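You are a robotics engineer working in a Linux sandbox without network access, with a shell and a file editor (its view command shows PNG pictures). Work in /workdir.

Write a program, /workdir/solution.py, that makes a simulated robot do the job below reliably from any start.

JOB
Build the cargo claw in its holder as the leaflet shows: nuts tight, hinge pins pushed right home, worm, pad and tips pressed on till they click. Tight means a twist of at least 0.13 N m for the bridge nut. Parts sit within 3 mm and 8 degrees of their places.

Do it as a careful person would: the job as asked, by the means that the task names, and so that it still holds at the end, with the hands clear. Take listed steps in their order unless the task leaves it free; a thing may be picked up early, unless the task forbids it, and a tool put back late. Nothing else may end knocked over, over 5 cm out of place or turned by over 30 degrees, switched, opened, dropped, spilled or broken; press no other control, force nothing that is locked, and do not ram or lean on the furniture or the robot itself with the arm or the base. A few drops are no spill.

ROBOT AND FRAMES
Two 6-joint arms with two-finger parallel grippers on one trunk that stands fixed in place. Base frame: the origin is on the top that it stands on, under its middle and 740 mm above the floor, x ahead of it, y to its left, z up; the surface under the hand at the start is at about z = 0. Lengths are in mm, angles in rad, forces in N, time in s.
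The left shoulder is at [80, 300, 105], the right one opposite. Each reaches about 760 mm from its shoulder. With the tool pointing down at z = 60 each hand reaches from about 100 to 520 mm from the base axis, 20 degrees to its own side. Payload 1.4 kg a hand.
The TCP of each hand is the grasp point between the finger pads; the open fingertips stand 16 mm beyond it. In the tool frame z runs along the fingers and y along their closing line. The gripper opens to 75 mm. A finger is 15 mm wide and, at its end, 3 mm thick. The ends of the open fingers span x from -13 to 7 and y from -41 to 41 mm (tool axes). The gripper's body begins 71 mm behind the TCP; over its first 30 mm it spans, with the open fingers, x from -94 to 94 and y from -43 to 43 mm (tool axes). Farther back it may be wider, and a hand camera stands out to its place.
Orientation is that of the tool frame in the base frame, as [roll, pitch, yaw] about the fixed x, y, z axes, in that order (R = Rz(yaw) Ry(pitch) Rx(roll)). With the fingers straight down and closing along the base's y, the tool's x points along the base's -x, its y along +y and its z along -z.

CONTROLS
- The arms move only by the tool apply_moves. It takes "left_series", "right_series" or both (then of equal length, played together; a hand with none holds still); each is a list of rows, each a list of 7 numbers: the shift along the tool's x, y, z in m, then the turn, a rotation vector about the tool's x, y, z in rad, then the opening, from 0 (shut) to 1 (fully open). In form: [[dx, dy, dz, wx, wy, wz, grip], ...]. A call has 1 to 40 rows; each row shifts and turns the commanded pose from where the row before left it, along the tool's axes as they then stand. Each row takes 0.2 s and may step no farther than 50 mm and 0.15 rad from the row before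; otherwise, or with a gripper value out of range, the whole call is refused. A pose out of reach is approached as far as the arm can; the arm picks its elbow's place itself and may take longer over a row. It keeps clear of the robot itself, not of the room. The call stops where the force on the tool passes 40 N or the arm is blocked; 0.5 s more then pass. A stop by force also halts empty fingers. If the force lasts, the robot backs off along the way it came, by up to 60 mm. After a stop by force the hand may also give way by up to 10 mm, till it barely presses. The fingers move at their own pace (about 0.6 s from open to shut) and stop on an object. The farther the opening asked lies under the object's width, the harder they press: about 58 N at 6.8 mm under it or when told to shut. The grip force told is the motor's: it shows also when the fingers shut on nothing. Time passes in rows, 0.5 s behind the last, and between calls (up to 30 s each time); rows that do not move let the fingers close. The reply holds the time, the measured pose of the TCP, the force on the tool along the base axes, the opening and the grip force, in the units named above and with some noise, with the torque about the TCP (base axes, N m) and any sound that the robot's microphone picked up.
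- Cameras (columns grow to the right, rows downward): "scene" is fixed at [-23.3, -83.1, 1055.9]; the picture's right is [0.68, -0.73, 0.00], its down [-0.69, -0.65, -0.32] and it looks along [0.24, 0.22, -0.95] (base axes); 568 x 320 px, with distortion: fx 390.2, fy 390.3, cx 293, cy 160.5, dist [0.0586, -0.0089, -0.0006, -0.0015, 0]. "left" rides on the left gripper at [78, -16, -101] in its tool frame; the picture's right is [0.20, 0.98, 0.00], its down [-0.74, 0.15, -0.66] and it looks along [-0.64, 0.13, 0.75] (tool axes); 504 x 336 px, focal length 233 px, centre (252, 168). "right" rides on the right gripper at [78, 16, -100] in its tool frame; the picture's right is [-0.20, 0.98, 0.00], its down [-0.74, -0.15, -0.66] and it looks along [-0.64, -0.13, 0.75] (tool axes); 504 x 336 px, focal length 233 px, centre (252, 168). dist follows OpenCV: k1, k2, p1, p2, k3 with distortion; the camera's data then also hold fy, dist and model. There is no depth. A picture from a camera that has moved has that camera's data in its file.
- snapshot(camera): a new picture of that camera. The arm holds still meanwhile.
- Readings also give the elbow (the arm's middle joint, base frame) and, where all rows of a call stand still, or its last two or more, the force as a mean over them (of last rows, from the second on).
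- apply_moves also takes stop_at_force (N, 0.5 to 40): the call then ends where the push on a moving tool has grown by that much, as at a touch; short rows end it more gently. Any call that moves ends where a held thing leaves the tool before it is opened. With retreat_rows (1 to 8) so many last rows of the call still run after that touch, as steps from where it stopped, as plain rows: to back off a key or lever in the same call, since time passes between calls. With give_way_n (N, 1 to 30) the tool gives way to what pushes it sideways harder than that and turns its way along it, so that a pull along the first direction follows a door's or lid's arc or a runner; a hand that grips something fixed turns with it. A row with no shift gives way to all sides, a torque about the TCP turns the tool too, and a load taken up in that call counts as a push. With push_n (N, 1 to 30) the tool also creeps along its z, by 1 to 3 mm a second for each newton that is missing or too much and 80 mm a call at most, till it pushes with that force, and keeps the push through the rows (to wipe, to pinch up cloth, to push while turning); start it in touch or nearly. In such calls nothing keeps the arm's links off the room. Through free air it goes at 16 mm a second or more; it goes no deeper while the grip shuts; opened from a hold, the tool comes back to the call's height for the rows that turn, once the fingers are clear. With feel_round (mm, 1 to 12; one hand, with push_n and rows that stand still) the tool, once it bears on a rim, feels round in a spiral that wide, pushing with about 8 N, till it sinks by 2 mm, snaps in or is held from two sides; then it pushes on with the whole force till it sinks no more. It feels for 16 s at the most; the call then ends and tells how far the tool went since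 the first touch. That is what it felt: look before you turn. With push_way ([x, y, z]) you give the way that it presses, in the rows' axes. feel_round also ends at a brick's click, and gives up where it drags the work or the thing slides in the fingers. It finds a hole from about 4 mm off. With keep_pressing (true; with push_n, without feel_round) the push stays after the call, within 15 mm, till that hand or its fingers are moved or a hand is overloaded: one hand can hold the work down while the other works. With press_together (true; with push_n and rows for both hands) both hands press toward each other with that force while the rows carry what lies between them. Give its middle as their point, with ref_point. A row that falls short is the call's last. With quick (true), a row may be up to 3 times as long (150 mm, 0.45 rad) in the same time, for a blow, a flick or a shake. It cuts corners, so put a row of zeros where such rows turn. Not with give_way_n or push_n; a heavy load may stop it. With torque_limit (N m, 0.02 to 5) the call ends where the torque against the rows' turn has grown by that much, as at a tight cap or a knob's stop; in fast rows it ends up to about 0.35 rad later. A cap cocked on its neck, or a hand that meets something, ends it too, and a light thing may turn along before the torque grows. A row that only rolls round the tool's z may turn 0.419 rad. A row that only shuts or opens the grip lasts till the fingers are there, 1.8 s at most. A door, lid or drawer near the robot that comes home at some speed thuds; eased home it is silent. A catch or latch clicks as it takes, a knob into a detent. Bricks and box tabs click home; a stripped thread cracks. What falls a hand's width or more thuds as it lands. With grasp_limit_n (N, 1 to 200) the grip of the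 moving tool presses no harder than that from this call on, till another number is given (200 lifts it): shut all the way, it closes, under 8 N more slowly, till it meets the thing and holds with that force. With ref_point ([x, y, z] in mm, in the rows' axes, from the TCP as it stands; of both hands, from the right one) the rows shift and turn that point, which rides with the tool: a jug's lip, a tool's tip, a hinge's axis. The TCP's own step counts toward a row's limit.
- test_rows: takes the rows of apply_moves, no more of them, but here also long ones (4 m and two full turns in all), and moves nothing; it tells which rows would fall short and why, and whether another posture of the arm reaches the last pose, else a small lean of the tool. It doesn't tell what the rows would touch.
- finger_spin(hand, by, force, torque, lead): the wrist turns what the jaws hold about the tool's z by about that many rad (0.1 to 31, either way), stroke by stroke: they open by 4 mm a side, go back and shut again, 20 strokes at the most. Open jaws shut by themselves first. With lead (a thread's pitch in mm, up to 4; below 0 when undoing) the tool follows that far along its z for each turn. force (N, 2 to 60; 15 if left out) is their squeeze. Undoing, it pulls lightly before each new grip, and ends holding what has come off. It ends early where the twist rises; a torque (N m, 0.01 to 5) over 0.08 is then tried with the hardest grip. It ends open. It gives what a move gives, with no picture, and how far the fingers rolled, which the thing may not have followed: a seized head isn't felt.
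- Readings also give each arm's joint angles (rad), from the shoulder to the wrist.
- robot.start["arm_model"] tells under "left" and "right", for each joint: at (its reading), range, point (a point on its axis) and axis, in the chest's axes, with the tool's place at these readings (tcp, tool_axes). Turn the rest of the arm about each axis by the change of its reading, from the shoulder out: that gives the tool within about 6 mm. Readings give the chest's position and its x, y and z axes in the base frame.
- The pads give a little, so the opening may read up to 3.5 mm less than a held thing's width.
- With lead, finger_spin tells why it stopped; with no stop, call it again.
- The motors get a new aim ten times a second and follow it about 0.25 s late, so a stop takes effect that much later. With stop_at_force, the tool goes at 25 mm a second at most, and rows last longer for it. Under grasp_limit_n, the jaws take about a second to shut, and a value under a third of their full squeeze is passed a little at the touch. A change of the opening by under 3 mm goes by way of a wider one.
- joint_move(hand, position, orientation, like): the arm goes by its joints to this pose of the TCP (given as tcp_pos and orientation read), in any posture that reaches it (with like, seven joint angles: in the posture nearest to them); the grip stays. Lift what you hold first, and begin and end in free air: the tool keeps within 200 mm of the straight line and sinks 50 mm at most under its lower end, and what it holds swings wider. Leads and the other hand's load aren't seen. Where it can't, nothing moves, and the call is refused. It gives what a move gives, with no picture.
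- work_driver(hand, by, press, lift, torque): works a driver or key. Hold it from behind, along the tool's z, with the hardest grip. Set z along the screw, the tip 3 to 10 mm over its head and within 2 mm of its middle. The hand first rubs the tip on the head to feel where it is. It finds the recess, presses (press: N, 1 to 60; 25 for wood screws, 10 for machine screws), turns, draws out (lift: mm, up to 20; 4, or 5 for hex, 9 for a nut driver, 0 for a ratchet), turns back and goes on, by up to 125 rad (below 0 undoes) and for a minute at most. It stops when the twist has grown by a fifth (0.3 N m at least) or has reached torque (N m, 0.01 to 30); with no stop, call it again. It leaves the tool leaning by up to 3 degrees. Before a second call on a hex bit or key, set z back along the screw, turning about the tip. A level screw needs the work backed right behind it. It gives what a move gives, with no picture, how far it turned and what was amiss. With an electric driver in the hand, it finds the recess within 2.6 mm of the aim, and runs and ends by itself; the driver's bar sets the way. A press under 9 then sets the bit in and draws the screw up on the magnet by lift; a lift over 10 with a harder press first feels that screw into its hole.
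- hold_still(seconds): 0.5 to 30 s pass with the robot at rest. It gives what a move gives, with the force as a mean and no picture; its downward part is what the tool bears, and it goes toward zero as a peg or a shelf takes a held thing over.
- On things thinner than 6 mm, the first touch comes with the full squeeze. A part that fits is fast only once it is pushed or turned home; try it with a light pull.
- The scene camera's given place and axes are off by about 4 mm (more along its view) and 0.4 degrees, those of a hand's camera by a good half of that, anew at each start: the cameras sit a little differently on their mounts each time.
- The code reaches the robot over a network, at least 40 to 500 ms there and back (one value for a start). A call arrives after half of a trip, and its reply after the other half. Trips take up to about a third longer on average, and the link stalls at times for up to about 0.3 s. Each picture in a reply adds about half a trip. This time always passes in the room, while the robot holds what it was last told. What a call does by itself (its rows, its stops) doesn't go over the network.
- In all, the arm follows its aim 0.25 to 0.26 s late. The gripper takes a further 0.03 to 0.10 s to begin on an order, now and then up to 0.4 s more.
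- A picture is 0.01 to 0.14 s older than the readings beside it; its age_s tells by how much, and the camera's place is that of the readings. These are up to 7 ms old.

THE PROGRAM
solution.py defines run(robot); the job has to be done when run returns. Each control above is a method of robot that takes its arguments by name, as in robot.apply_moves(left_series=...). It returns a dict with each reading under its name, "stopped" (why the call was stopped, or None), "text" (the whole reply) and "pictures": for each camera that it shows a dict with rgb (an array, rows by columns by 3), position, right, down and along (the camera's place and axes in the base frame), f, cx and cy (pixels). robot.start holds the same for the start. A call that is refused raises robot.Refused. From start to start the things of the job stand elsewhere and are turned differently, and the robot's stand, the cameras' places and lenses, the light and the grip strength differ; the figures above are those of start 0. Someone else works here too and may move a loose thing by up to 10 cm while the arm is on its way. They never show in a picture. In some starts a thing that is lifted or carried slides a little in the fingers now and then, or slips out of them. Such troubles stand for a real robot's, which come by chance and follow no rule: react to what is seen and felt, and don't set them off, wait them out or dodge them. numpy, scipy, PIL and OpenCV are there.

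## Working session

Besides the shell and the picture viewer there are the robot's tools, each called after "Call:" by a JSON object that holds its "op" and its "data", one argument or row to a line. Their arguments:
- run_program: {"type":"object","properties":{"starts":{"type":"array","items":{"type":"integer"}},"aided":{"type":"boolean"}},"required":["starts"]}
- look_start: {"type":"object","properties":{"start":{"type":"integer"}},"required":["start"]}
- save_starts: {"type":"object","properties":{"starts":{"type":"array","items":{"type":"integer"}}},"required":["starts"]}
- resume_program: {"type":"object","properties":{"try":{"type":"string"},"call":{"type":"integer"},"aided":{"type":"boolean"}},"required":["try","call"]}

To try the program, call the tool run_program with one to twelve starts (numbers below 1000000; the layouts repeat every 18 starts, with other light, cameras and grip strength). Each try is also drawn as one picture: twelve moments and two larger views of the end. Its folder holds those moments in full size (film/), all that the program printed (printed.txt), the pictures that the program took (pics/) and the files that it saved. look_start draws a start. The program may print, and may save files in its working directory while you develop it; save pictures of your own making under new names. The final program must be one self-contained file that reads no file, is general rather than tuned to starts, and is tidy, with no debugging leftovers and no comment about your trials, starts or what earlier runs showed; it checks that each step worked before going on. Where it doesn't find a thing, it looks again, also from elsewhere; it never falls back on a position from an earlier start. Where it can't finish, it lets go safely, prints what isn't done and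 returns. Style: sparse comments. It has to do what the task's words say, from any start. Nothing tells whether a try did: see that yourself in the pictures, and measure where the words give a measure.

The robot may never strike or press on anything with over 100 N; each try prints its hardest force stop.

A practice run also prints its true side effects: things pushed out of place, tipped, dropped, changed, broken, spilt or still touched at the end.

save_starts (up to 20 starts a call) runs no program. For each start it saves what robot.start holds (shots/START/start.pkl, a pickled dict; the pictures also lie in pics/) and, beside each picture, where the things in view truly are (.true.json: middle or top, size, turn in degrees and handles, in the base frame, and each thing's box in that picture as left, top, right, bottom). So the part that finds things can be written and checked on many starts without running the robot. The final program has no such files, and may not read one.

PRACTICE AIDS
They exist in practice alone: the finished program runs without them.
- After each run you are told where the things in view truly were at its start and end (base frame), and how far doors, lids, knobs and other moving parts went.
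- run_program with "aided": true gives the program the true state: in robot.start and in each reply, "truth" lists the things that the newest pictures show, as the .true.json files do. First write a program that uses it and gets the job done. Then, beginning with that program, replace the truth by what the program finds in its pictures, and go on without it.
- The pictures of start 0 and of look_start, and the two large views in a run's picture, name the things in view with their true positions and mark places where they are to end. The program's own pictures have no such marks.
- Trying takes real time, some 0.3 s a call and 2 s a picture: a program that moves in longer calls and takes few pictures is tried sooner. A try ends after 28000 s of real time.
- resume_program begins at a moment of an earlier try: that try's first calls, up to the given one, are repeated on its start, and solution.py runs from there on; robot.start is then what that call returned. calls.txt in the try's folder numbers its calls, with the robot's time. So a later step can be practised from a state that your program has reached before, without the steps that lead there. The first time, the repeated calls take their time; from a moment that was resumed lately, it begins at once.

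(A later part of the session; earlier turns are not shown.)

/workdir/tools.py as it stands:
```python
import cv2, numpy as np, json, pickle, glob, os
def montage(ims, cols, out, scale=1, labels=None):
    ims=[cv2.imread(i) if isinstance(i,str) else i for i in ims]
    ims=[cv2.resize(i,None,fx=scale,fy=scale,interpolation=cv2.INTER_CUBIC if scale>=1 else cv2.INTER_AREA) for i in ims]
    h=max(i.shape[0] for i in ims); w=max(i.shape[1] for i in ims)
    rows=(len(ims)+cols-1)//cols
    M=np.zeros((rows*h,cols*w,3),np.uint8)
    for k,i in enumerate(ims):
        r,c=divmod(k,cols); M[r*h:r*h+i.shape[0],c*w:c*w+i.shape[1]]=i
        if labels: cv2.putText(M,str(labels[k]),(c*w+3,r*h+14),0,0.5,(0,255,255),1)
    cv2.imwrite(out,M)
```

```bash
cd /workdir && cat src/j_hand.py src/k_job.py
```

```text
# ---------------------------------------------------------------- picking and placing

BIASES = ((0, 0), (0, 0), (0, 0), (1, 0), (-1, 0), (0, 1), (0, -1), (2, 0), (-2, 0))


class Handler(Planner):
    """Takes parts up and brings them into their seats."""

    def go(self, arm, goal, speed, rest=1, opening=None):
        """Moves along a straight line."""
        path = arm.line(goal)
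        if arm.link.room(path).min() < -0.03 or not arm.follow(path, speed, opening, rest):
            raise Setback("the hand did not get through")

    def slide(self, part, mm, deg):
        """Covariance of a slide between the jaws, which goes mostly downward."""
        A, down = adjoint(inv(part.local()) @ shift(*PINCH)), np.r_[part.parent.tool()[2, :3] * [1, 0, 1], 0, 0, 0]
        cov = A @ (spread([0.6 * mm, 0.15 * mm, 0.6 * mm], [0.4 * deg, deg, 0.4 * deg]) + np.outer(down, down) * mm ** 2) @ A.T
        if part.kind.round:
            cov[5] = cov[:, 5] = 0
        return cov

    def forget(self, part):
        self.lost = part.centre()
        if part.seat:
            part.seat.part = None
        if part in self.things:
            self.things.remove(part)

    def check_grip(self, arm):
        if arm.held and arm.width < arm.held.width - 5.5:
            part, arm.held = arm.held, None
            self.forget(part)
            raise Setback(f"the {part.kind.name} slipped out")

    def gauge(self, view):
        """Measures the holder and what is built on it."""
        fits = []
        for thing in [self.holder] + [t for t in self.things if isinstance(t.parent, Thing)]:
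            if view.sees(thing, 1):
                fits.append((thing, view.measure(thing, surprise=4.5)))
        return fits

    def sight(self, arm, seat=None):
        """Measures the held part, which may have slid, and what its seat belongs to."""
        self.check_grip(arm)
        view, part, tries = View(arm, self.things), arm.held, []
        for k, (mm, deg) in enumerate(((0.12, 0.3), (2, 5), (5, 12))):
            cov = self.slide(part, mm, deg)
            fit = view.fit(part, cov)
            tries.append((fit.score * fit.alike - 0.04 * k - 0.03 * max(fit.surprise - 2.5, 0), cov, fit))
            if tries[-1][0] > part.score - 0.07:
                break
        _, cov, fit = max(tries, key=lambda one: one[0])
        fit.good = fit.alike and fit.score > 0.4
        if fit.good:
            self.belief.loosen(part.block, cov)
            view.take(fit)
            part.score = fit.score
        fits = self.gauge(view) if seat else []
        show(view, [(part, fit)] + fits)  #dev
        if fit is not tries[0][2]: log("    slid", fit.change * [1, 1, 1, 57, 57, 57], [round(t[2].score, 2) for t in tries])  #dev
        return fit.good

    def approach(self, move, opening):
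        """Brings the open jaws round a part."""
        arm, part = move.arm, move.part
        goal, planned = lambda: part.pose() @ move.hold, part.centre()
        self.travel(arm, arm.joints_for(moved(goal(), move.out)), opening)
        arm.wait(1, opening)
        view = self.look(arm)
        self.gauge(view)
        fit = view.measure(part) if part in self.things else None
        if fit: show(view, [(part, fit)])  #dev
        if not fit or not fit.good:
            if not part.seat:
                self.forget(part)
                view.study()
            raise Setback(f"the {part.kind.name} is not where it was")
        way = arm.line(goal(), moved(goal(), move.out))
        if norm(part.centre() - planned) > 8 or not self.terrain(arm, part).around(arm, way, hand_points(opening - 2)[::2]).all():
            raise Setback(f"the {part.kind.name} has to be reached another way")
        arm.settle(moved(goal(), move.out), PINCH, 1.8, 4, unit(move.out), 3, 3)
        self.go(arm, moved(goal(), 2 * unit(move.out)), 50, 2)
        for _ in range(3):
            view = View(arm, self.things)
            fit = view.measure(part)
            show(view, [(part, fit)])  #dev
            if not fit.good:
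                self.go(arm, moved(arm.tool(), move.out), 60)
                raise Setback(f"the {part.kind.name} was lost from sight")
            before = arm.q
            if arm.settle(goal(), PINCH, 1.0, 1.0, deg=2.0, tries=3) and before is arm.q:
                break

    def grasp(self, move):
        arm, part, opening = move.arm, move.part, move.width + WIDE
        self.approach(move, opening)
        error = untwist(inv(arm.tool() @ shift(*PINCH)) @ part.pose() @ move.hold @ shift(*PINCH))
        arm.shut()
        log("  closed", error * [1, 1, 1, 57, 57, 57], arm.width, arm.squeeze, arm.force)  #dev
        if not -5 < arm.width - move.width < 2:
            arm.wait(3, max(opening, arm.width + WIDE))
            self.go(arm, moved(arm.tool(), move.out), 60)
            raise Setback(f"the jaws missed the {part.kind.name}")
        part.put(arm, shift(*PINCH) @ twist(error * [1, 0, 1, 0, 1, 0]) @ shift(*-PINCH) @ inv(move.hold), 1e-8 * np.eye(6))
        part.width, part.score, arm.held = move.width, 0.65, part
        if part.seat:
            part.seat.part = part.seat = None
        ray = np.r_[unit(apply(inv(part.local()) @ arm.lens, np.zeros(3)) - part.middle), 0, 0, 0]
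        self.belief.loosen(part.block, self.slide(part, 0.7, 1.5) + np.outer(ray, ray))
        self.sight(arm)

    def pick(self, move):
        arm, lift = move.arm, self.lift(move.part)
        self.grasp(move)
        self.go(arm, moved(arm.tool(), lift), 45, 2)
        self.sight(arm)

    def target(self, part, seat, turn, back):
        """The tool's pose that has the held part so far back from its seat."""
        return moved(seat.pose() @ turn, -back * seat.way()) @ inv(part.local())

    def offset(self, part, seat):
        """How far the part's nose has yet to go, and how far it is off the line."""
        d = apply(seat.pose(), seat.nose) - apply(part.pose(), seat.nose)
        return d @ seat.way(), (d @ seat.way()) * seat.way() - d

    def learn_contact(self, part, seat, direction, mm):
        """Takes in that a touch has the part's nose so far from its place along a direction."""
        (W, G), nose = part.place(), apply(part.pose(), seat.nose)
        h = direction @ np.c_[np.eye(3), -skew(nose)] @ (G - seat.parent.place()[1])
        self.belief.learn(h, mm - direction @ (nose - apply(seat.pose(), seat.nose)), 0.45)

    def stance_for(self, arm, seat, terrain):
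        part = arm.held
        return self.stances(arm, terrain, part.kind, seat.pose(), seat.turns, inv(part.local())[None], part.width + LOOSE - 2,
                            -seat.way() * (seat.entry + HOVER), 0.02)[0]

    def carry(self, arm, seat):
        """Brings the held part before its seat. Returns the stance for it."""
        part, terrain = arm.held, self.terrain(arm)
        stance = self.stance_for(arm, seat, terrain)
        if np.isinf(stance.cost):
            raise Setback(f"the {part.kind.name} cannot be seated as it is held")
        backs = seat.entry + HOVER + np.arange(0, 50, 5)
        Q = arm.joints_for(np.array([self.target(part, seat, stance.turn, back) for back in backs]))
        Q = Q[np.cumprod(arm.link.room(Q) > 0.01) > 0]
        clear = terrain.around(arm, Q, self.load_points(arm, arm.width))
        k = np.argmax(np.minimum(clear, 10) * np.cumprod(terrain.around(arm, Q, hand_points(arm.width)) > 0))
        log("  carry", "%.1f" % stance.cost, Q[k], clear, stance.out)  #dev
        self.travel(arm, Q[k])
        arm.wait()
        if not self.sight(arm, seat) and not self.sight(arm, seat):
            raise Setback(f"the {part.kind.name} cannot be made out in the hand")
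        arm.settle(self.target(part, seat, stance.turn, backs[k]), apply(part.local(), seat.nose), 1.5, 4, seat.way(), 3, 3)
        return stance

    def align(self, arm, seat, turn, back, bias=0):
        part = arm.held
        if abs(self.offset(part, seat)[0] - back) > 3:
            self.go(arm, moved(self.target(part, seat, turn, back + 1), bias), 35, 2)
        for _ in range(5):
            self.sight(arm, seat)
            before, goal = arm.q, moved(self.target(part, seat, turn, back), bias)
            log("  align", self.offset(part, seat), np.degrees(rotvec(goal[:3, :3] @ arm.tool()[:3, :3].T)))  #dev
            if arm.settle(goal, apply(part.local(), seat.nose), 0.5, 1.5, seat.way(), 1.5, 4) and before is arm.q:
                break

    def shove(self, arm, seat, newtons):
        """Presses the held part along its way. Returns how far it has yet to go."""
        part = arm.held
        arm.push(newtons * seat.way(), apply(part.local(), seat.nose))
        self.check_grip(arm)
        log("  shove", newtons, self.offset(part, seat), arm.force, arm.clicks)  #dev
        return self.offset(part, seat)[0]

    def drive(self, arm, seat, clicks):
        """Takes an entered part all the way home. Tells whether it got there."""
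        part = arm.held
        while (left := self.offset(part, seat)[0]) > (1 if seat.sinks else 3) and arm.clicks == clicks:
            self.go(arm, moved(arm.tool(), seat.way() * min(left, 6)), 25)
            log("  drive", self.offset(part, seat), arm.force)  #dev
            if left - self.offset(part, seat)[0] < 1.5:
                break
        for newtons in seat.presses:
            if not (seat.clicks and arm.clicks > clicks):
                self.shove(arm, seat, newtons)
        if seat.clicks:
            return arm.clicks > clicks
        self.belief.loosen(part.block, self.slide(part, 0.7, 1))
        self.sight(arm, seat)
        log("  home", self.offset(part, seat))  #dev
        return self.offset(part, seat)[0] < min(3.5, seat.entry - 2.5)

    def insert(self, arm, seat, turn):
        """Gets the held part into its seat, by sight and then by feel."""
        part, clicks = arm.held, arm.clicks
        entered = lambda: self.offset(part, seat)[0] < seat.entry - 2.9 or arm.clicks > clicks
        blind = seat.pose()[:3, 3] - arm.camera()[0][:3, 3]
        blind = unit(blind - seat.way() * (blind @ seat.way()))
        for k, (along, aside) in enumerate(BIASES):
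            self.align(arm, seat, turn, seat.entry + 3, along * blind + aside * np.cross(blind, seat.way()) + TEST_BIAS(k) * blind)
            left, off = self.offset(part, seat)
            log("  aligned", k, left, off, "blind %.2f" % (off @ blind), arm.force)  #dev
            self.go(arm, moved(arm.tool(), seat.way() * (left - seat.entry + 2.5)), 15, 2)
            log("  went", self.offset(part, seat), arm.force)  #dev
            if not entered():
                self.shove(arm, seat, 3.5)
            if not entered() and part.kind not in (SERVO, FINGER) and k != 1:
                arm.feel(seat.way(), 4, 9)
                log("  felt", self.offset(part, seat), arm.force, arm.clicks)  #dev
                self.belief.loosen(part.block, self.slide(part, 0.7, 2))
                self.sight(arm, seat)
                log("  in?", self.offset(part, seat))  #dev
            if not entered():
                self.belief.loosen(part.block, self.slide(part, 0.7, 1))
                self.sight(arm, seat)
                self.learn_contact(part, seat, -seat.way(), seat.entry - 0.3)
                log("  rim", self.offset(part, seat), "blind %.2f" % (self.offset(part, seat)[1] @ blind))  #dev
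            elif self.drive(arm, seat, clicks):
                return
            arm.relax()
            self.go(arm, moved(arm.tool(), seat.way() * (self.offset(part, seat)[0] - seat.entry - 5)), 30)
        raise Setback(f"the {part.kind.name} does not go in")

    def set_down(self, arm, seat, turn):
        self.align(arm, seat, turn, 4)
        self.go(arm, moved(arm.tool(), -UP * self.offset(arm.held, seat)[0]), 15, 2)
        self.shove(arm, seat, 2)

    def release(self, arm, seat, stance):
        """Lets go of a seated part, and looks whether it stays."""
        part = arm.held
        arm.relax()
        W = part.pose()
        arm.wait(2, part.width + LOOSE)
        arm.held = None
        if seat.parent:
            part.put(seat.parent, moved(seat.T, -seat.sinks * UP) @ stance.turn, spread(0.4, [1, 1, 0.01 if part.kind.round else 1]))
            seat.part, part.seat = part, seat
        else:
            T = moved(seat.T @ stance.turn, (W - seat.T)[:3, 3] * [1, 1, 0])
            part.put(None, T, lying(part.kind, T, 2, 3))
        self.go(arm, moved(arm.tool(), stance.out), 50, 2)
        view = View(arm, self.things)
        fits = [(self.holder, view.measure(self.holder))] if view.sees(self.holder, 1) else []
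        way = np.r_[part.pose()[:3, :3].T @ seat.way(), 0, 0, 0]
        self.belief.loosen(part.block, np.outer(way, way) * 2.0 ** 2 * bool(seat.parent))
        fits.append((part, view.measure(part)))
        show(view, fits[::-1])  #dev
        log("  released", part.kind.name, fits[-1][1].good, self.belief.x[part.block] * [1, 1, 1, 57, 57, 57], tell(self, part))  #dev

    def place(self, arm, seat):
        stance = self.carry(arm, seat)
        if seat.parent:
            self.insert(arm, seat, stance.turn)
        else:
            self.set_down(arm, seat, stance.turn)
        self.release(arm, seat, stance)
# ---------------------------------------------------------------- the job

NUT_HOME, PITCH, TIGHT = 88.3, 0.8, 0.19
SNAP = (5, 8, 12, 17, 23)


class Job(Handler):
    def __init__(self, robot):
        super().__init__(robot)
        self.shunned, self.lost, self.seats = [], None, {}

    def find(self, kind):
        if self.lost is not None:
            self.look_round(self.lost * [1, 1, 0], (280, 330), done=lambda: len(self.all(kind)) >= kind.count)
        for _ in range(2):
            if not self.search(self.holder.centre() if self.lost is None else self.lost, lambda: len(self.all(kind)) >= kind.count):
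                self.seen[:] = False
        self.lost = None
        if not self.loose(kind):
            raise Setback(f"no {kind.name} was found")

    def transfer(self, move):
        log("MOVE %.0f" % self.robot.clock, move.seat.kind.name, move.arm.name, "%.1f" % move.cost, move.part.centre().round(), "->", move.seat.pose()[:3, 3].round(), "lean %.0f" % angle(move.hold[:3, 2], -UP), apply(move.hold, PINCH), move.out)  #dev
        # A grip that fails stays on this list.
        self.shunned.append((move.arm.name, move.part.pose() @ move.hold, 6))
        self.pick(move)
        self.shunned.pop()
        self.place(move.arm, move.seat)

    def put_down(self, arm):
        """Stands the held part on bare table."""
        self.check_grip(arm)
        terrain = self.terrain(arm)
        spots = sum(self.spots(arm.held.kind), [])
        self.place(arm, min(spots, key=lambda spot: self.stance_for(arm, spot, terrain).cost + norm(spot.T[:3, 3] - arm.tool()[:3, 3]) / 100))

    def attempt(self, step, tries):
        """Repeats a step until it tells that it is done, with free hands for each new try."""
        for _ in range(tries):
            try:
                for arm in self.arms:
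                    if arm.held:
                        self.put_down(arm)
                if step():
                    return
            except Setback as setback:
                log("SETBACK", setback)  #dev
                self.trouble = setback
        raise self.trouble

    def fill_one(self, seats):
        empty, kind = [seat for seat in seats if not seat.part], seats[0].kind
        self.find(kind)
        parts = self.loose(kind)
        part, seat = self.next_pair(parts, empty) if len(empty) > 1 else (parts[0], empty[0])
        move = self.plan(part, seat)
        if move.cost > 12 and (detour := self.relay(part, seat)).cost < move.cost:
            self.transfer(detour)
            move = self.plan(part, seat)
        if move is NO_MOVE:
            raise Setback(f"the {kind.name} cannot be reached")
        self.transfer(move)
        return True

    def fill(self, seats):
        seats = self.seats.setdefault(seats[0].kind.name, seats)
        while not all(seat.part for seat in seats):
            self.attempt(lambda: self.fill_one(seats), 6)
            checkpoint(self)  #dev
        return [seat.part for seat in seats]

    def widest_sweep(self, nut):
        """The move that takes hold of a nut on its stud, and the turns that the hand can make from there."""
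        turns, choices = frame(spin(2, rad(np.arange(0, -720, -6)))), []
        points, home = hand_points(NUT.widths[0] + 10)[::2], moved(nut.pose(), UP * (NUT_HOME - nut.local()[2, 3]))
        for arm in self.hands:
            terrain = self.terrain(arm, nut)
            for grip, cost in zip(NUT.grips, NUT.costs):
                ease = np.max([self.ease(arm, terrain, moved(home @ turns @ grip, UP * rise), points) for rise in (0, 25)], 0)
                for _, run in itertools.groupby(range(len(turns)), lambda k: ease[k] < 3):
                    run = list(run)[1:-1]
                    if len(run) > 5 and ease[run[0]] < 3:
                        move = Move(40 / len(run) + cost + ease[run].mean() / 2, arm, nut, None, turns[run[0]] @ grip, NUT.widths[0], 20 * UP)
                        choices.append((move, turns[:len(run)]))
        if not choices:
            raise Setback("the nut cannot be reached")
        return min(choices, key=lambda choice: choice[0].cost)

    def tighten(self, nut):
        """Runs a nut down, stroke by stroke with a light grip, and draws it tight with a firm one."""
        move, turns = self.widest_sweep(nut)
        arm, opening, along = move.arm, move.width + 10, np.diag([0, 0, 1, 0, 0, 0])
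        log("TIGHTEN %.0f" % self.robot.clock, arm.name, "lean %.0f" % angle(move.hold[:3, 2], -UP), 6 * len(turns))  #dev
        self.approach(move, opening)
        tight = False
        for _ in range(2000 // len(turns)):
            left = nut.local()[2, 3] - NUT_HOME
            arm.shut(15 if left > 1.4 else 200)
            arm.sweep(nut.pose() @ turns @ move.hold, -2.5 * UP, PINCH)
            tight = left < 1.4 and arm.moment[2] > TIGHT
            log("  stroke %.0f" % self.robot.clock, "%.2f" % left, arm.moment, arm.force, arm.width, arm.squeeze, tell(self, nut))  #dev
            arm.relax()
            arm.wait(2, opening)
            arm.sweep(nut.pose() @ turns[::-1] @ move.hold, 0 * UP, PINCH)
            if tight:
                break
            self.belief.loosen(nut.block, along * 0.4 ** 2)
            view = View(arm, self.things)
            show(view, self.gauge(view)[::-1])  #dev
            arm.settle(nut.pose() @ move.hold, PINCH, 1.2, 1.5, deg=2.5, tries=2)
        self.go(arm, moved(arm.tool(), move.out), 50)
        nut.tight = tight
        checkpoint(self)  #dev
        return tight

    def build(self):
        holder = self.holder
        servo, = self.fill([Seat(SERVO, holder, shift(z=26.65), 8, (), sinks=12)])
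        worm, = self.fill([Seat(WORM, servo, shift(z=37.5), 6.5, SNAP, True)])
        self.fill([Seat(BUSH, worm, shift(z=21.1), 10.9)])
        bridge, = self.fill([Seat(BRIDGE, holder, shift(z=77), 21.65)])
        for nut in self.fill([Seat(NUT, holder, shift(x, 0, 93), 5.65) for x in (-STUD, STUD)]):
            if not getattr(nut, "tight", 0):  #dev
                self.attempt(lambda: self.tighten(nut), 3)
        self.fill([Seat(PAD, bridge, shift(z=11.5), 6.5, SNAP, True)])
        fingers = self.fill([Seat(FINGER, holder, clevis @ shift(HINGE[0], 0, 51.6), 22) for clevis in CLEVISES])
        rolls = np.array([turn @ turn_x(deg) for turn in PIN.turns for deg in (0, -4, 4, -6.5, 6.5)])
        self.fill([Seat(PIN, holder, clevis @ shift(HINGE[0], -12.9, HINGE[2]) @ turn_z(90), 22.5, (5, 10, 15),
                        way=(1, 0, 0), nose=(22.5, 0, 0), turns=rolls) for clevis in CLEVISES])
        self.fill([Seat(TIP, finger, shift(5, 0, 91), 10, SNAP, True) for finger in fingers])
```

```bash
cd /workdir && cat lib.py drive.py fake.py lg v.py; ls runs | tail -30
```

```text
import glob,os,sys,pickle,time
sys.path.insert(0,'/workdir')
for _f in sorted(glob.glob('/workdir/src/*.py')): exec(compile(open(_f).read(),_f,'exec'))
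from tools import montage
np.set_printoptions(precision=2,suppress=True,linewidth=170)
def draw(pic,lines,k=3,win=None,gam=0.7):
    im=pic.rgb[:,:,::-1]
    if win is None: win=(0,0,504,336)
    x0,y0,w,h=win
    M=np.array([[k,0,-k*x0+(k-1)/2],[0,k,-k*y0+(k-1)/2]],float)
    o=cv2.warpAffine(im,M,(int(w*k),int(h*k)),flags=cv2.INTER_CUBIC); o=(255*np.clip(o/230.,0,1)**gam).astype(np.uint8)
    for uv,c in lines:
        for i,p in enumerate(uv):
            q=M@[p[0],p[1],1]
            if abs(q).max()>1e4: continue
            cc=c if isinstance(c,tuple) else ((0,200,0) if c[i]>0.3 else (0,0,255))
            cv2.circle(o,(int(q[0]*8),int(q[1]*8)),8,cc,-1,cv2.LINE_AA,3)
    return o
def fituv(f): return (f.line.pic.project(apply(f.T,f.line.X)),f.w)
class Fake:
    def __init__(s,n): s.start=pickle.load(open(f'/workdir/shots/{n}/start.pkl','rb'))
DOWN=np.diag([-1,1,-1.])
def lean(a,t,p=(0,0,0),roll=0): return frame((turn_z(a)@turn_y(-t)@turn_z(roll))[:3,:3]@DOWN,p)
def which(robot):
    p=robot.start['pictures']['scene']['position']
    return int(np.argmin([np.linalg.norm(pickle.load(open(f'/workdir/shots/{s}/start.pkl','rb'))['pictures']['scene']['position']-p) for s in range(18)]))
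def notes(t): return [l for l in t.split('\n') if l.strip() and not any(l.startswith(k) for k in ('clock','left_','right_','chest')) and 'allow a turn' not in l and l!='taken' and not l.startswith('stops so far')]
LOG=open('log.txt','w') if 'runs' in os.getcwd() else sys.stdout
def log(*a): print(*a,file=LOG,flush=True)
RECORD=[]
class Spy:
    "wraps the robot: keeps the last truth"
    def __init__(s,robot): s.r=robot; s.start=robot.start; s.Refused=robot.Refused; s.truth=robot.start.get('truth'); s.clock=0; s.calls=0
    def __getattr__(s,k):
        f=getattr(s.r,k)
        def g(*a,**kw):
            r=f(*a,**kw); s.calls+=1; s.last=r; s.clock=r.get('clock',s.clock)
            if k=='snapshot': s.truth=r.get('truth')
            return r
        return g
def record(v,b,**kw):
    A=v.arm; os.makedirs('mine',exist_ok=True); j=os.path.abspath('mine/%03d.png'%len(RECORD)); cv2.imwrite(j,v.pic.rgb[:,:,::-1],[cv2.IMWRITE_PNG_COMPRESSION,1])
    RECORD.append(dict(h=A.name,png=j,f=v.pic.f,c=v.pic.centre+0.5,q=[a.q.copy() for a in b.arms],way=A.way.copy(),w=[a.width for a in b.arms],truth=b.robot.truth,C=A.camera()[0],**kw))
def replay(b,r):
    for a,q,w in zip(b.arms,r['q'],r['w']): a.note(a.link.pose(q)); a.width=w
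    A=b.arms[r['h']=='right']; A.way=r['way'].copy()
    return A,Picture(dict(rgb=rgb_of(r),f=r['f'],cx=r['c'][0],cy=r['c'][1]))
def refine(builder,P,obs,fixed=(),iters=4,psig=3.0,wide=2.0,verbose=True):
    """obs: list of dict(pic,T,T0,cov,others). joint fit of parameters and poses"""
    keys=[k for k in P if k not in fixed]; P=dict(P); P0=dict(P)
    for it in range(iters):
        sh=Shape(builder(P)); dV=[]
        for k in keys:
            Q=dict(P); Q[k]+=0.01; dV.append((np.vstack([V for V,_ in builder(Q)])-sh.V)/0.01)
        dV=np.array(dV); A=np.eye(len(keys))/psig**2; b=np.array([(P0[k]-P[k]) for k in keys])/psig**2; sc=[]
        for o in obs:
            f=Fit(o['pic'],sh,o['T0'],o['cov'],o.get('others',()),o['T'],(wide if it<iters-2 else 1.2,),step=o.get('step',2.5))
            o['T']=f.T; o['fit']=f; l=f.line; sc.append(f.score)
            if f.count<6: continue
            r,w,J=l.match(f.T,wide*0.7 if it<iters-2 else 0.8)
            e=sh.ends[l.edge]; dX=dV[:,e[:,0]]*(1-l.t)[None,:,None]+dV[:,e[:,1]]*l.t[None,:,None]
            K=np.einsum('knj,nj->nk',dX,J[:,:3]); pr=inv(o['cov'])
            Hjj=J.T@(J*w[:,None])+pr; Hjk=J.T@(K*w[:,None]); gj=J.T@(w*r)-pr@untwist(inv(o['T0'])@f.T)
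            A+=K.T@(K*w[:,None])-Hjk.T@np.linalg.solve(Hjj,Hjk); b+=K.T@(w*r)-Hjk.T@np.linalg.solve(Hjj,gj)
        d=np.linalg.solve(A,b)
        for k,x in zip(keys,d): P[k]+=x
    sd=np.sqrt(np.diag(inv(A)))
    if verbose: print('score',np.mean(sc).round(3),', '.join('%s=%.2f'%(k,P[k])+('?' if s>0.25 else '') for k,s in zip(keys,sd)))
    return P
def G(p): return type('o',(),p)
SH={'bearing bridge':'bridge','bridge nut':'nut','bronze bush':'bush','claw servo':'servo','hinge pin':'pin','palm pad':'pad','rubber tip':'tip','toothed finger':'finger','worm gear':'worm'}
def tpose(t):
    "pose of my model from a truth entry (upright things)"
    n=SH[t['name']]; c=t['centre']; y=t['yaw']; T=shift(c[0],c[1],t['foot_top_z'][0])
    if n=='servo': return T@turn_z(y+90)@shift(0,-10.1)
    if n=='finger': return T@turn_z(y)@shift(1.3)
    if n=='bridge': return T@turn_z(y+90)
    if n=='pin': return shift(*c)@turn_z(y+90)@shift(1)
    return T@turn_z(y)
class Rec:
    def __init__(s,d): s.start=pickle.load(open(d+'/start.pkl','rb')); s.rec=pickle.load(open(d+'/rec.pkl','rb'))
    def truths(s):
        T={}
        for r in s.rec:
            for t in r['truth'] or []:
                if t['name'] in SH: T[(t['name'],tuple(t['centre']))]=t
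        return [T[k] for k in sorted(T)]
DBG=[]
def spy_views(b):
    "record every view"
    old=View.__init__
    def init(v,arm,things,pic=None):
        old(v,arm,things,pic)
        if pic is None: record(v,b,tag=sys._getframe(1).f_code.co_name,clock=b.robot.clock)
    View.__init__=init
def truth_error(b,TR):
    o=[]
    for th in b.things:
        m=[t for t in TR if SH.get(t['name'])==th.kind.name and norm(tpose(t)[:3,3]-th.pose()[:3,3])<25]
        if m:
            e=tpose(m[0])[:3,3]-th.pose()[:3,3]; dy=0 if th.kind.round else wrap(yaw_of(tpose(m[0]))-yaw_of(th.pose()),360/len(th.kind.turns) if th.kind is not PIN else 360)
            if norm(e)>3.5 or abs(dy)>4: o.append('%s e%.0f y%.0f'%(th.kind.name,norm(e),dy))
        else: o.append('%s@%s/%.0f'%(th.kind.name,th.pose()[:2,3].round().astype(int),yaw_of(th.pose())))
    return ' '.join(o)
def dump(b,name='bench.pkl'):
    r=b.robot; b.robot=None
    for a in b.arms: a.robot=None
    class P(pickle.Pickler):
        def persistent_id(s,o):
            if isinstance(o,Kind): return ('k',o.name)
            if isinstance(o,Shape):
                for k in KINDS.values():
                    if k.shape is o: return ('s',k.name)
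    P(open(name,'wb')).dump(b); b.robot=r
    for a in b.arms: a.robot=r
def undump(name,robot=None):
    class U(pickle.Unpickler):
        def persistent_load(s,p): return KINDS[p[1]] if p[0]=='k' else KINDS[p[1]].shape
    b=U(open(name,'rb')).load(); b.robot=robot
    for a in b.arms: a.robot=robot
    return b
KINDS={k.name:k for k in PARTS+[HOLDER,RACK]}
SHOWN=[0]
def show(view,fits):
    "log the fits of a view and keep a picture of them"
    SHOWN[0]+=1; n=len(RECORD)-1
    log('    #%d'%n,' '.join('%s:%.2f/%.1f%s'%(t.kind.name,f.score,f.surprise,'' if f.good else '!') for t,f in fits), (untwist(inv(shift(*PINCH))@fits[0][0].local())[:3] if isinstance(fits[0][0].parent,Arm) else ''))
    if RECORD: RECORD[-1]['fits']=[(t.kind.name,f.T,f.good,f.line.pic.project(apply(f.T,f.line.X)).astype(np.float32),getattr(f,'w',np.zeros(len(f.line))).astype(np.float32)) for t,f in fits]; RECORD[-1]['items']=[(t.kind.name,inv(view.arm.camera()[0])@t.pose()) for t in view.things]; RECORD[-1]['lens']=view.arm.lens_pose()
def tell(b,part):
    m=[t for t in getattr(b.robot,'truth',None) or [] if SH.get(t['name'])==part.kind.name and norm(t['centre']-part.centre())<25]
    return [{k:t[k] for k in ('centre','yaw','foot_top_z')} for t in m]
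def checkpoint(b):
    if 'runs' in os.getcwd():
        n=b.robot.calls; dump(b,'bench%d.pkl'%n); log('CHECKPOINT',n,b.robot.clock,'cpu %.0f'%time.process_time()); pickle.dump(RECORD,open('rec.pkl','wb'))

def rgb_of(r): return cv2.imread(r['png'])[:,:,::-1].copy() if isinstance(r['png'],str) else cv2.imdecode(r['png'],1)
def pic_of(r): return Picture(dict(rgb=rgb_of(r),f=r['f'],cx=r['c'][0],cy=r['c'][1]))
def resume(robot,path):
    "continue from a checkpoint pickle"
    robot=Spy(robot); b=undump('/workdir/runs/'+path,robot); robot.calls=int(re.findall(r'\d+',path)[-1]); robot.clock=robot.start['clock']; spy_views(b)
    b.__dict__.setdefault('shunned',[])
    for a in b.arms:
        if not hasattr(a,'flex'): a.flex,a.strain=b.belief.add(0,a.FLEX/2),np.zeros(6)
    return b
BIAS=[0]
def TEST_BIAS(k): return BIAS[0]*(k==0)
import sys; sys.path.insert(0,'/workdir')
from lib import *
import traceback
def run(robot):
    robot=Spy(robot); b=Job(robot); pickle.dump(robot.start,open('start.pkl','wb')); spy_views(b)
    try:
        b.wake(); b.survey(); dump(b)
        log('SURVEY',robot.clock,[a.name for a in b.hands],b.ends,{k.name:len(b.all(k)) for k in PARTS if len(b.all(k))!=k.count},truth_error(b,[t for r in RECORD for t in r['truth'] or []]))
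        b.build()
    except Exception: log(traceback.format_exc()[-600:], [notes(a.text) for a in b.arms])
    log('END',robot.clock,len(RECORD),time.process_time())
    pickle.dump(RECORD,open('rec.pkl','wb')); dump(b,'end.pkl')
"offline check of planning logic: perfect arm, no pictures"
import lib
from lib import *
import traceback
class Sim:
    class Refused(Exception): pass
    def __init__(s,n): s.start=Fake(n).start; s.clock=0; s.truth=None; s.calls=0
    def test_rows(s,**k): return dict(text='every row is in reach')
def fake_send(a,aims,opening=None,**o):
    a.opening=a.opening if opening is None else opening
    aims=a.spaced(aims); a.robot.clock+=0.2*len(aims)+0.8; a.aim=aims[-1]; a.note(a.link.pose(a.aim)); 
    if a.opening==0:
        p=min((t for t in B.things if t.kind in PARTS),key=lambda t:t.shape.distance(apply(inv(t.pose())@a.tool(),PINCH[None]),500)); a.width=B.mv.width-1
    else: a.width=a.opening
    return True
class F: good=True; score=1; surprise=0; alike=True
class FV:
    def __init__(s,arm,things): s.arm=arm; arm.robot.clock+=0.5
    def measure(s,*a,**k): return F
    def sees(s,*a): return True
    def fit(s,*a): return F
    def take(s,*a): pass
Arm.send=fake_send; Arm.shut=lambda a,n=0:a.wait(2,0); Arm.feel=lambda a,*k:a.wait(4); Arm.sync=lambda a:None; Job.tighten=lambda b,n:print('sweep',(lambda m,t:(m.arm.name,round(m.cost,1),6*len(t),round(angle(m.hold[:3,2],-UP))))(*b.widest_sweep(n))) or n.put(n.parent,moved(n.local(),-4.7*UP),spread(1,1)) or True; Arm.push=lambda a,f,p:a.wait(4); Arm.lead=lambda a,c:0*c
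lib.View=FV; lib.show=lambda *a:None; Bench.look=lambda b,arm:FV(arm,[])
KEEP=('MOVE','SETBACK','  costs','RELAY')+tuple(sys.argv[2:])
lib.log=lambda *a:print(*a) if str(a[0]).startswith(KEEP) else None
def shove(b,arm,seat,n):
    left=b.offset(arm.held,seat)[0]; arm.send([arm.joints_for(moved(arm.tool(),seat.way()*min(left,2.5)))]*4); arm.clicks+=(left<2.5 and n>7); return max(left-2.5,0)
Handler.shove=shove
op=Handler.pick
def pick(b,m): b.mv=m; op(b,m)
Handler.pick=pick
Sim.finger_spin=lambda s,**k:dict(clock=0,stopped='x',text='')
L=pickle.load(open('/workdir/layouts.pkl','rb'))
for n in map(int,sys.argv[1].split(',')):
    print('=====',n); t0=time.time()
    B=Job(Sim(n)); things,B.table,e=L[n]; B.ends=[min(e[0],-430),max(e[1],430)]; B.seen[:]=True
    for a in B.arms: a.read=lambda r:None; a.send([B.parked(a)],12)
    for k,T in things: B.things.append(Thing(B.belief,KINDS[k],T,spread(1,1)))
    B.holder,B.rack=B.all(HOLDER)[0],B.all(RACK)[0]
    try: B.build()
    except Exception: print(traceback.format_exc()[-700:])
    print('clock',B.robot.clock,'cpu',time.time()-t0)
#!/bin/bash
# lg run from [n] [extra-exclude]
f=$(ls -d runs/$1)/log.txt
sed -n "/$2/,\$p" $f | grep -v -E "^search|^  align \(|^    #|^  travel${4:+|$4}" | sed -E "s/np.float64//g; s/array//g; s/([0-9]\.[0-9])[0-9]+/\1/g; s/[][(),']/ /g; s/ +/ /g; s/-0\. /0 /g" | cut -c1-${W:-170} | head -${3:-60}
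"v.py run idx,idx,.. [zoom]: pictures with fitted outlines about the held part"
from lib import *
d=glob.glob('runs/'+sys.argv[1])[0]; R=pickle.load(open(d+'/rec.pkl','rb')); r0=float(sys.argv[3]) if len(sys.argv)>3 else 70; ims=[]
for i in sys.argv[2].split(','):
    plain=i.endswith('p'); i=int(i.rstrip('p')); r=R[i]; pic=pic_of(r); F=r.get('fits',[])
    F0=[f for f in F if f[0]!='holder']
    c=pic.project(apply(F0[0][1],KINDS[F0[0][0]].middle)) if F0 and r0<160 else pic.centre
    im=draw(pic,[] if plain else [(f[3],f[4]) for f in F],190/r0,(c[0]-r0,c[1]-r0,2*r0,2*r0))[:378,:378].copy() if r0<160 else draw(pic,[] if plain else [(f[3],f[4]) for f in F],1.5)
    cv2.putText(im,str(i),(5,20),0,0.7,(0,0,255),2); ims.append(im)
n=min(len(ims),4 if r0<160 else 2)
while len(ims)%n: ims.append(0*ims[0])
cv2.imwrite('v/a.png',np.vstack([np.hstack(ims[k:k+n]) for k in range(0,len(ims),n)]))
009_start3
009_start4
009_start8
010_start0
010_start1
010_start11
010_start13
010_start3
010_start8
011_start0
011_start1
011_start13
012_start0
012_start13
012_start3
013_start13
014_start0
014_start1
014_start13
014_start5
015_start0
015_start13
015_start5
015_start7
016_start0
016_start13
016_start4
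016_start5
016_start8
016_start9
```

```bash
cd /workdir && cp drive.py solution.py && for s in 0 13 5 7; do echo == $s; grep -E "^MOVE|^SETBACK|^TIGHTEN|^END|^SURVEY|^CHECKP" runs/015_start$s/log.txt | cut -c1-150 | head -48; done; free -m
```

```text
== 0
SURVEY 172.7 ['right', 'left'] [-495.0, 545.0] {} rack@[370 346]/166 finger e7 y1 finger e7 y1 finger e7 y1 finger e6 y1 holder@[325 125]/-0 bridge e8
MOVE 173 servo left 6.2 [155.  45.  22.] -> [325. 125.  27.] lean 25 [ 0.  10.1 38.8] [ 0.    0.   21.92]
SETBACK the servo does not go in
MOVE 542 servo left 6.2 [383.  -4.  22.] -> [325. 126.  27.] lean 25 [ 0.  10.1 38.8] [ 0.    0.   21.92]
CHECKPOINT 610 791.9 cpu 51
MOVE 792 worm left 2.5 [ 204. -109.   16.] -> [327. 126.  51.] lean 15 [ 0.  0. 13.] [ 0.    0.   35.19]
CHECKPOINT 712 934.8 cpu 57
MOVE 935 bush left 4.1 [268.  26.   5.] -> [328. 126.  71.] lean 0 [0.  0.  9.5] [ 0.    0.   15.55]
CHECKPOINT 930 1285.1 cpu 69
MOVE 1285 bridge right 7.9 [ 121. -180.    9.] -> [325. 126.  77.] lean 35 [0.  0.  9.8] [ 0.    0.   25.21]
SETBACK the hand did not get through
MOVE 1308 bridge right 8.5 [ 123. -179.    9.] -> [325. 126.  77.] lean 20 [0.  0.  9.8] [ 0.    0.   24.04]
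CHECKPOINT 1000 1383.4 cpu 77
MOVE 1383 nut right 2.8 [265. -81.   7.] -> [352. 127.  93.] lean 30 [-0. -0. 12.] [ 0.    0.   18.95]
CHECKPOINT 1055 1457.9 cpu 86
MOVE 1458 nut right 2.7 [ 322. -157.    7.] -> [298. 127.  93.] lean 25 [ 0.  0. 12.] [ 0.    0.   18.77]
CHECKPOINT 1111 1528.8 cpu 90
TIGHTEN 1529 left lean 0 228
CHECKPOINT 1568 2858.9 cpu 109
TIGHTEN 2859 left lean 5 228
CHECKPOINT 1668 3122.1 cpu 113
TIGHTEN 3122 left lean 10 222
CHECKPOINT 1758 3395.8 cpu 118
MOVE 3396 pad right 4.5 [ 246. -322.    8.] -> [326. 126.  89.] lean 25 [ 0.  0. 10.] [ 0.    0.   22.72]
CHECKPOINT 1820 3478.9 cpu 123
MOVE 3479 finger left 6.7 [389. 432.  60.] -> [125.   5.   0.] lean 0 [17.  0. 51.] [ 0.    0.   65.04]
MOVE 3574 finger left 2.6 [131.   1.  50.] -> [293. 159.  52.] lean 15 [11.  0. 42.] [ 0.    0.   75.19]
CHECKPOINT 1933 3644.3 cpu 135
MOVE 3644 finger left 3.5 [348. 262.  60.] -> [293.  94.  52.] lean 0 [17.  0. 51.] [ 0.    0.   65.12]
CHECKPOINT 2012 3748.6 cpu 142
MOVE 3749 finger left 2.9 [362. 319.  60.] -> [359. 159.  52.] lean 20 [17.  0. 51.] [ 0.    0.   66.49]
CHECKPOINT 2067 3823.6 cpu 147
MOVE 3824 finger left 2.3 [375. 376.  60.] -> [358.  94.  52.] lean 20 [17.  0. 51.] [ 0.    0.   66.49]
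CHECKPOINT 2157 3940.6 cpu 153
MOVE 3941 pin left 7.1 [227. 319.   6.] -> [185. -75.   6.] lean 20 [-14.    0.    3.8] [ 0.    0.   18.04]
MOVE 4019 pin left 3.4 [187. -75.   6.] -> [368. 150.  64.] lean 0 [-21.    0.    3.8] [ 0.   0.  17.2]
CHECKPOINT 2313 4169.3 cpu 168
MOVE 4169 pin left 7.0 [138. 205.   6.] -> [125.   5.   6.] lean 5 [-14.    0.    3.8] [ 0.    0.   17.65]
SETBACK the hand did not get through
MOVE 4190 pin left 7.7 [138. 205.   6.] -> [125.   5.   6.] lean 5 [-14.    0.    3.8] [ 0.    0.   17.65]
SETBACK the hand did not get through
MOVE 4204 pin left 6.2 [138. 205.   6.] -> [185. -75.   6.] lean 5 [-18.    0.    3.8] [ 0.    0.   17.48]
SETBACK the hand did not get through
MOVE 4219 pin left 6.8 [138. 205.   6.] -> [185. -75.   6.] lean 15 [-14.    0.    3.8] [ 0.   0.  17.9]
MOVE 4292 pin left 2.0 [185. -70.   6.] -> [303. 169.  64.] lean 5 [-18.    0.    3.8] [ 0.    0.   17.65]
SETBACK the pin does not go in
SETBACK the pin cannot be seated as it is held
SETBACK the pin cannot be seated as it is held
== 13
SURVEY 85.5 ['right', 'left'] [-495.0, 515.0] {} holder@[322  32]/0 tip@[ 518 -236]/50 tip@[ 435 -174]/6 tip@[ 316 -109]/52 rack@[363 331]/164 pin e7 
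MOVE 86 servo left 5.9 [196.  68.  22.] -> [322.  32.  27.] lean 40 [ 0.  5. 34.] [ 0.    0.   27.07]
SETBACK the servo is not where it was
MOVE 93 servo left 6.7 [199.  66.  22.] -> [322.  32.  27.] lean 25 [ 0.  10.1 38.8] [ 0.    0.   21.92]
CHECKPOINT 144 202.2 cpu 20
MOVE 202 worm left 3.0 [ 423. -110.   16.] -> [324.  32.  51.] lean 30 [-0.  0. 13.] [ 0.   0.  35.9]
CHECKPOINT 268 358.9 cpu 28
MOVE 359 bush left 4.0 [230. -82.   5.] -> [320.  32.  76.] lean 10 [ 0.  -0.   9.5] [ 0.   0.  16.4]
CHECKPOINT 312 411.4 cpu 31
MOVE 411 bridge right 4.5 [ 577. -188.    9.] -> [322.  32.  77.] lean 25 [0.  0.  9.8] [ 0.    0.   24.92]
CHECKPOINT 369 483.1 cpu 34
MOVE 483 nut right 2.7 [ 246. -265.    7.] -> [295.  32.  93.] lean 20 [ 0. -0. 12.] [ 0.    0.   18.54]
CHECKPOINT 421 544.1 cpu 40
MOVE 544 nut right 2.6 [ 372. -227.    7.] -> [349.  32.  93.] lean 20 [-0.  0. 12.] [ 0.    0.   18.54]
CHECKPOINT 528 685.1 cpu 48
TIGHTEN 685 left lean 5 210
CHECKPOINT 622 952.6 cpu 53
TIGHTEN 953 left lean 20 150
CHECKPOINT 760 1271.4 cpu 60
MOVE 1271 pad left 4.0 [ 326. -221.    8.] -> [322.  33.  89.] lean 35 [ 0. -0. 10.] [ 0.    0.   23.01]
CHECKPOINT 812 1340.4 cpu 64
MOVE 1340 finger left 8.2 [369. 358.  60.] -> [125.   5.   0.] lean 10 [11.  0. 42.] [ 0.    0.   74.95]
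SETBACK the finger cannot be reached
SETBACK the finger cannot be reached
SETBACK the finger cannot be reached
MOVE 1407 finger left 8.8 [127.   6.  51.] -> [ 125. -115.    0.] lean 15 [11.  0. 42.] [ 0.    0.   75.19]
SETBACK the finger cannot be reached
MOVE 1488 finger left 7.1 [353. 303.  60.] -> [ 225. -215.    0.] lean 35 [ 9.  0. 82.] [ 0.    0.   36.08]
SETBACK the finger cannot be reached
SETBACK the finger cannot be reached
END 1571.3 215 127.535363104
== 5
SURVEY 98.1 ['right', 'left'] [-635.0, 555.0] {} holder@[327 -16]/0 rack@[378 283]/3 tip@[ 470 -368]/50 tip@[ 554 -353]/52
MOVE 98 servo left 5.9 [ 322. -146.   22.] -> [327. -16.  27.] lean 45 [ 0.  5. 34.] [ 0.    0.   27.06]
SETBACK the servo is not where it was
MOVE 114 servo left 7.2 [ 324. -146.   22.] -> [327. -16.  27.] lean 25 [ 0. 10. 34.] [ 0.    0.   26.72]
SETBACK the servo does not go in
MOVE 445 servo left 5.6 [374. 125.  22.] -> [327. -16.  27.] lean 45 [ 0.  5. 34.] [ 0.    0.   27.06]
CHECKPOINT 412 506.9 cpu 32
MOVE 507 worm right 3.0 [ 264. -362.   16.] -> [327. -16.  53.] lean 15 [ 0.  0. 13.] [ 0.    0.   35.19]
CHECKPOINT 463 574.2 cpu 36
MOVE 574 bush right 3.7 [ 242. -288.    5.] -> [327. -16.  75.] lean 10 [0.  0.  9.5] [ 0.   0.  16.4]
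CHECKPOINT 505 630.8 cpu 40
MOVE 631 bridge right 4.0 [144. -86.   9.] -> [327. -16.  77.] lean 5 [0.  0.  9.8] [ 0.    0.   23.65]
CHECKPOINT 553 691.2 cpu 44
MOVE 691 nut right 2.5 [ 338. -286.    7.] -> [299. -16.  93.] lean 15 [ 0.  0. 12.] [ 0.    0.   18.24]
CHECKPOINT 595 741.3 cpu 49
MOVE 741 nut right 2.5 [ 474. -216.    7.] -> [353. -16.  93.] lean 25 [ 0.  0. 12.] [ 0.    0.   18.77]
CHECKPOINT 648 803.9 cpu 53
TIGHTEN 804 right lean 5 228
CHECKPOINT 884 1499.0 cpu 66
TIGHTEN 1499 right lean 5 222
CHECKPOINT 984 1774.8 cpu 70
MOVE 1775 pad right 3.6 [ 330. -451.    8.] -> [327. -16.  89.] lean 20 [-0.  0. 10.] [ 0.    0.   22.49]
CHECKPOINT 1024 1837.8 cpu 74
MOVE 1838 finger left 6.0 [381. 196.  60.] -> [125. -35.   0.] lean 5 [11.  0. 42.] [ 0.    0.   74.51]
SETBACK the finger cannot be reached
MOVE 1898 finger left 5.8 [378. 254.  60.] -> [ 165. -155.    0.] lean 25 [11.  0. 42.] [ 0.    0.   75.77]
SETBACK the finger cannot be reached
MOVE 1982 finger left 5.4 [375. 312.  60.] -> [205. 165.   0.] lean 10 [11.  0. 42.] [ 0.    0.   74.93]
SETBACK the finger cannot be reached
SETBACK the finger cannot be reached
MOVE 2069 finger right 4.5 [124. -35.  50.] -> [359.  16.  52.] lean 15 [15.  0. 71.] [ 0.    0.   46.19]
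SETBACK the hand did not get through
MOVE 2247 finger left 3.9 [205. 165.  50.] -> [294.  16.  52.] lean 10 [11.  0. 42.] [ 0.    0.   74.85]
CHECKPOINT 1462 2384.5 cpu 143
SETBACK the finger cannot be reached
SETBACK the finger cannot be reached
SETBACK the finger cannot be reached
SETBACK the finger cannot be reached
SETBACK the finger cannot be reached
SETBACK the arm was stopped on its way
END 6633.8 721 1916.213593061
== 7
SURVEY 77.3 ['right', 'left'] [-615.0, 430] {} holder@[330 -65]/-1 worm e4 y0 bush e6 y0 rack@[369 186]/19 pin e6 y1 finger e7 y0 finger e8 y0 finger 
MOVE 77 servo right 6.2 [ 324. -208.   22.] -> [330. -65.  27.] lean 25 [ 0.  10.1 38.8] [ 0.    0.   21.92]
CHECKPOINT 152 178.6 cpu 17
MOVE 179 worm right 2.6 [ 185. -148.   16.] -> [330. -65.  52.] lean 15 [ 0.  0. 13.] [ 0.    0.   35.19]
CHECKPOINT 193 231.3 cpu 21
MOVE 231 bush right 3.6 [198.  22.   5.] -> [330. -65.  74.] lean 10 [0.  0.  9.5] [ 0.   0.  16.4]
SETBACK the arm was stopped on its way
SETBACK the bush slipped out
SETBACK no bush was found
SETBACK no bush was found
SETBACK no bush was found
SETBACK no bush was found
END 2046.7 349 206.484979719
               total        used        free      shared  buff/cache   available
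Mem:            3984         291        3704          13         218        3693
Swap:              0           0           0
```

```bash
cd /workdir && ls runs/015_start0 | head -50; ls runs/015_start0/film | head -20; ls v | head -50; ls shots/0 shots/0/pics
```

```text
bench.pkl
bench1000.pkl
bench1055.pkl
bench1111.pkl
bench1568.pkl
bench1668.pkl
bench1758.pkl
bench1820.pkl
bench1933.pkl
bench2012.pkl
bench2067.pkl
bench2157.pkl
bench2313.pkl
bench610.pkl
bench712.pkl
bench930.pkl
calls.txt
end.pkl
film
film.png
log.txt
mine
pics
printed.txt
rec.pkl
solution.py
start.pkl
00_0s.png
01_80s.png
02_227s.png
03_428s.png
04_810s.png
05_1111s.png
06_1709s.png
07_2336s.png
08_2881s.png
09_3361s.png
10_4129s.png
11_4700s.png
a.png
b.png
c.png
shots/0:
pics
start.pkl

shots/0/pics:
000_left.json
000_left.png
000_left.true.json
000_right.json
000_right.png
000_right.true.json
000_scene.json
000_scene.png
000_scene.true.json
```

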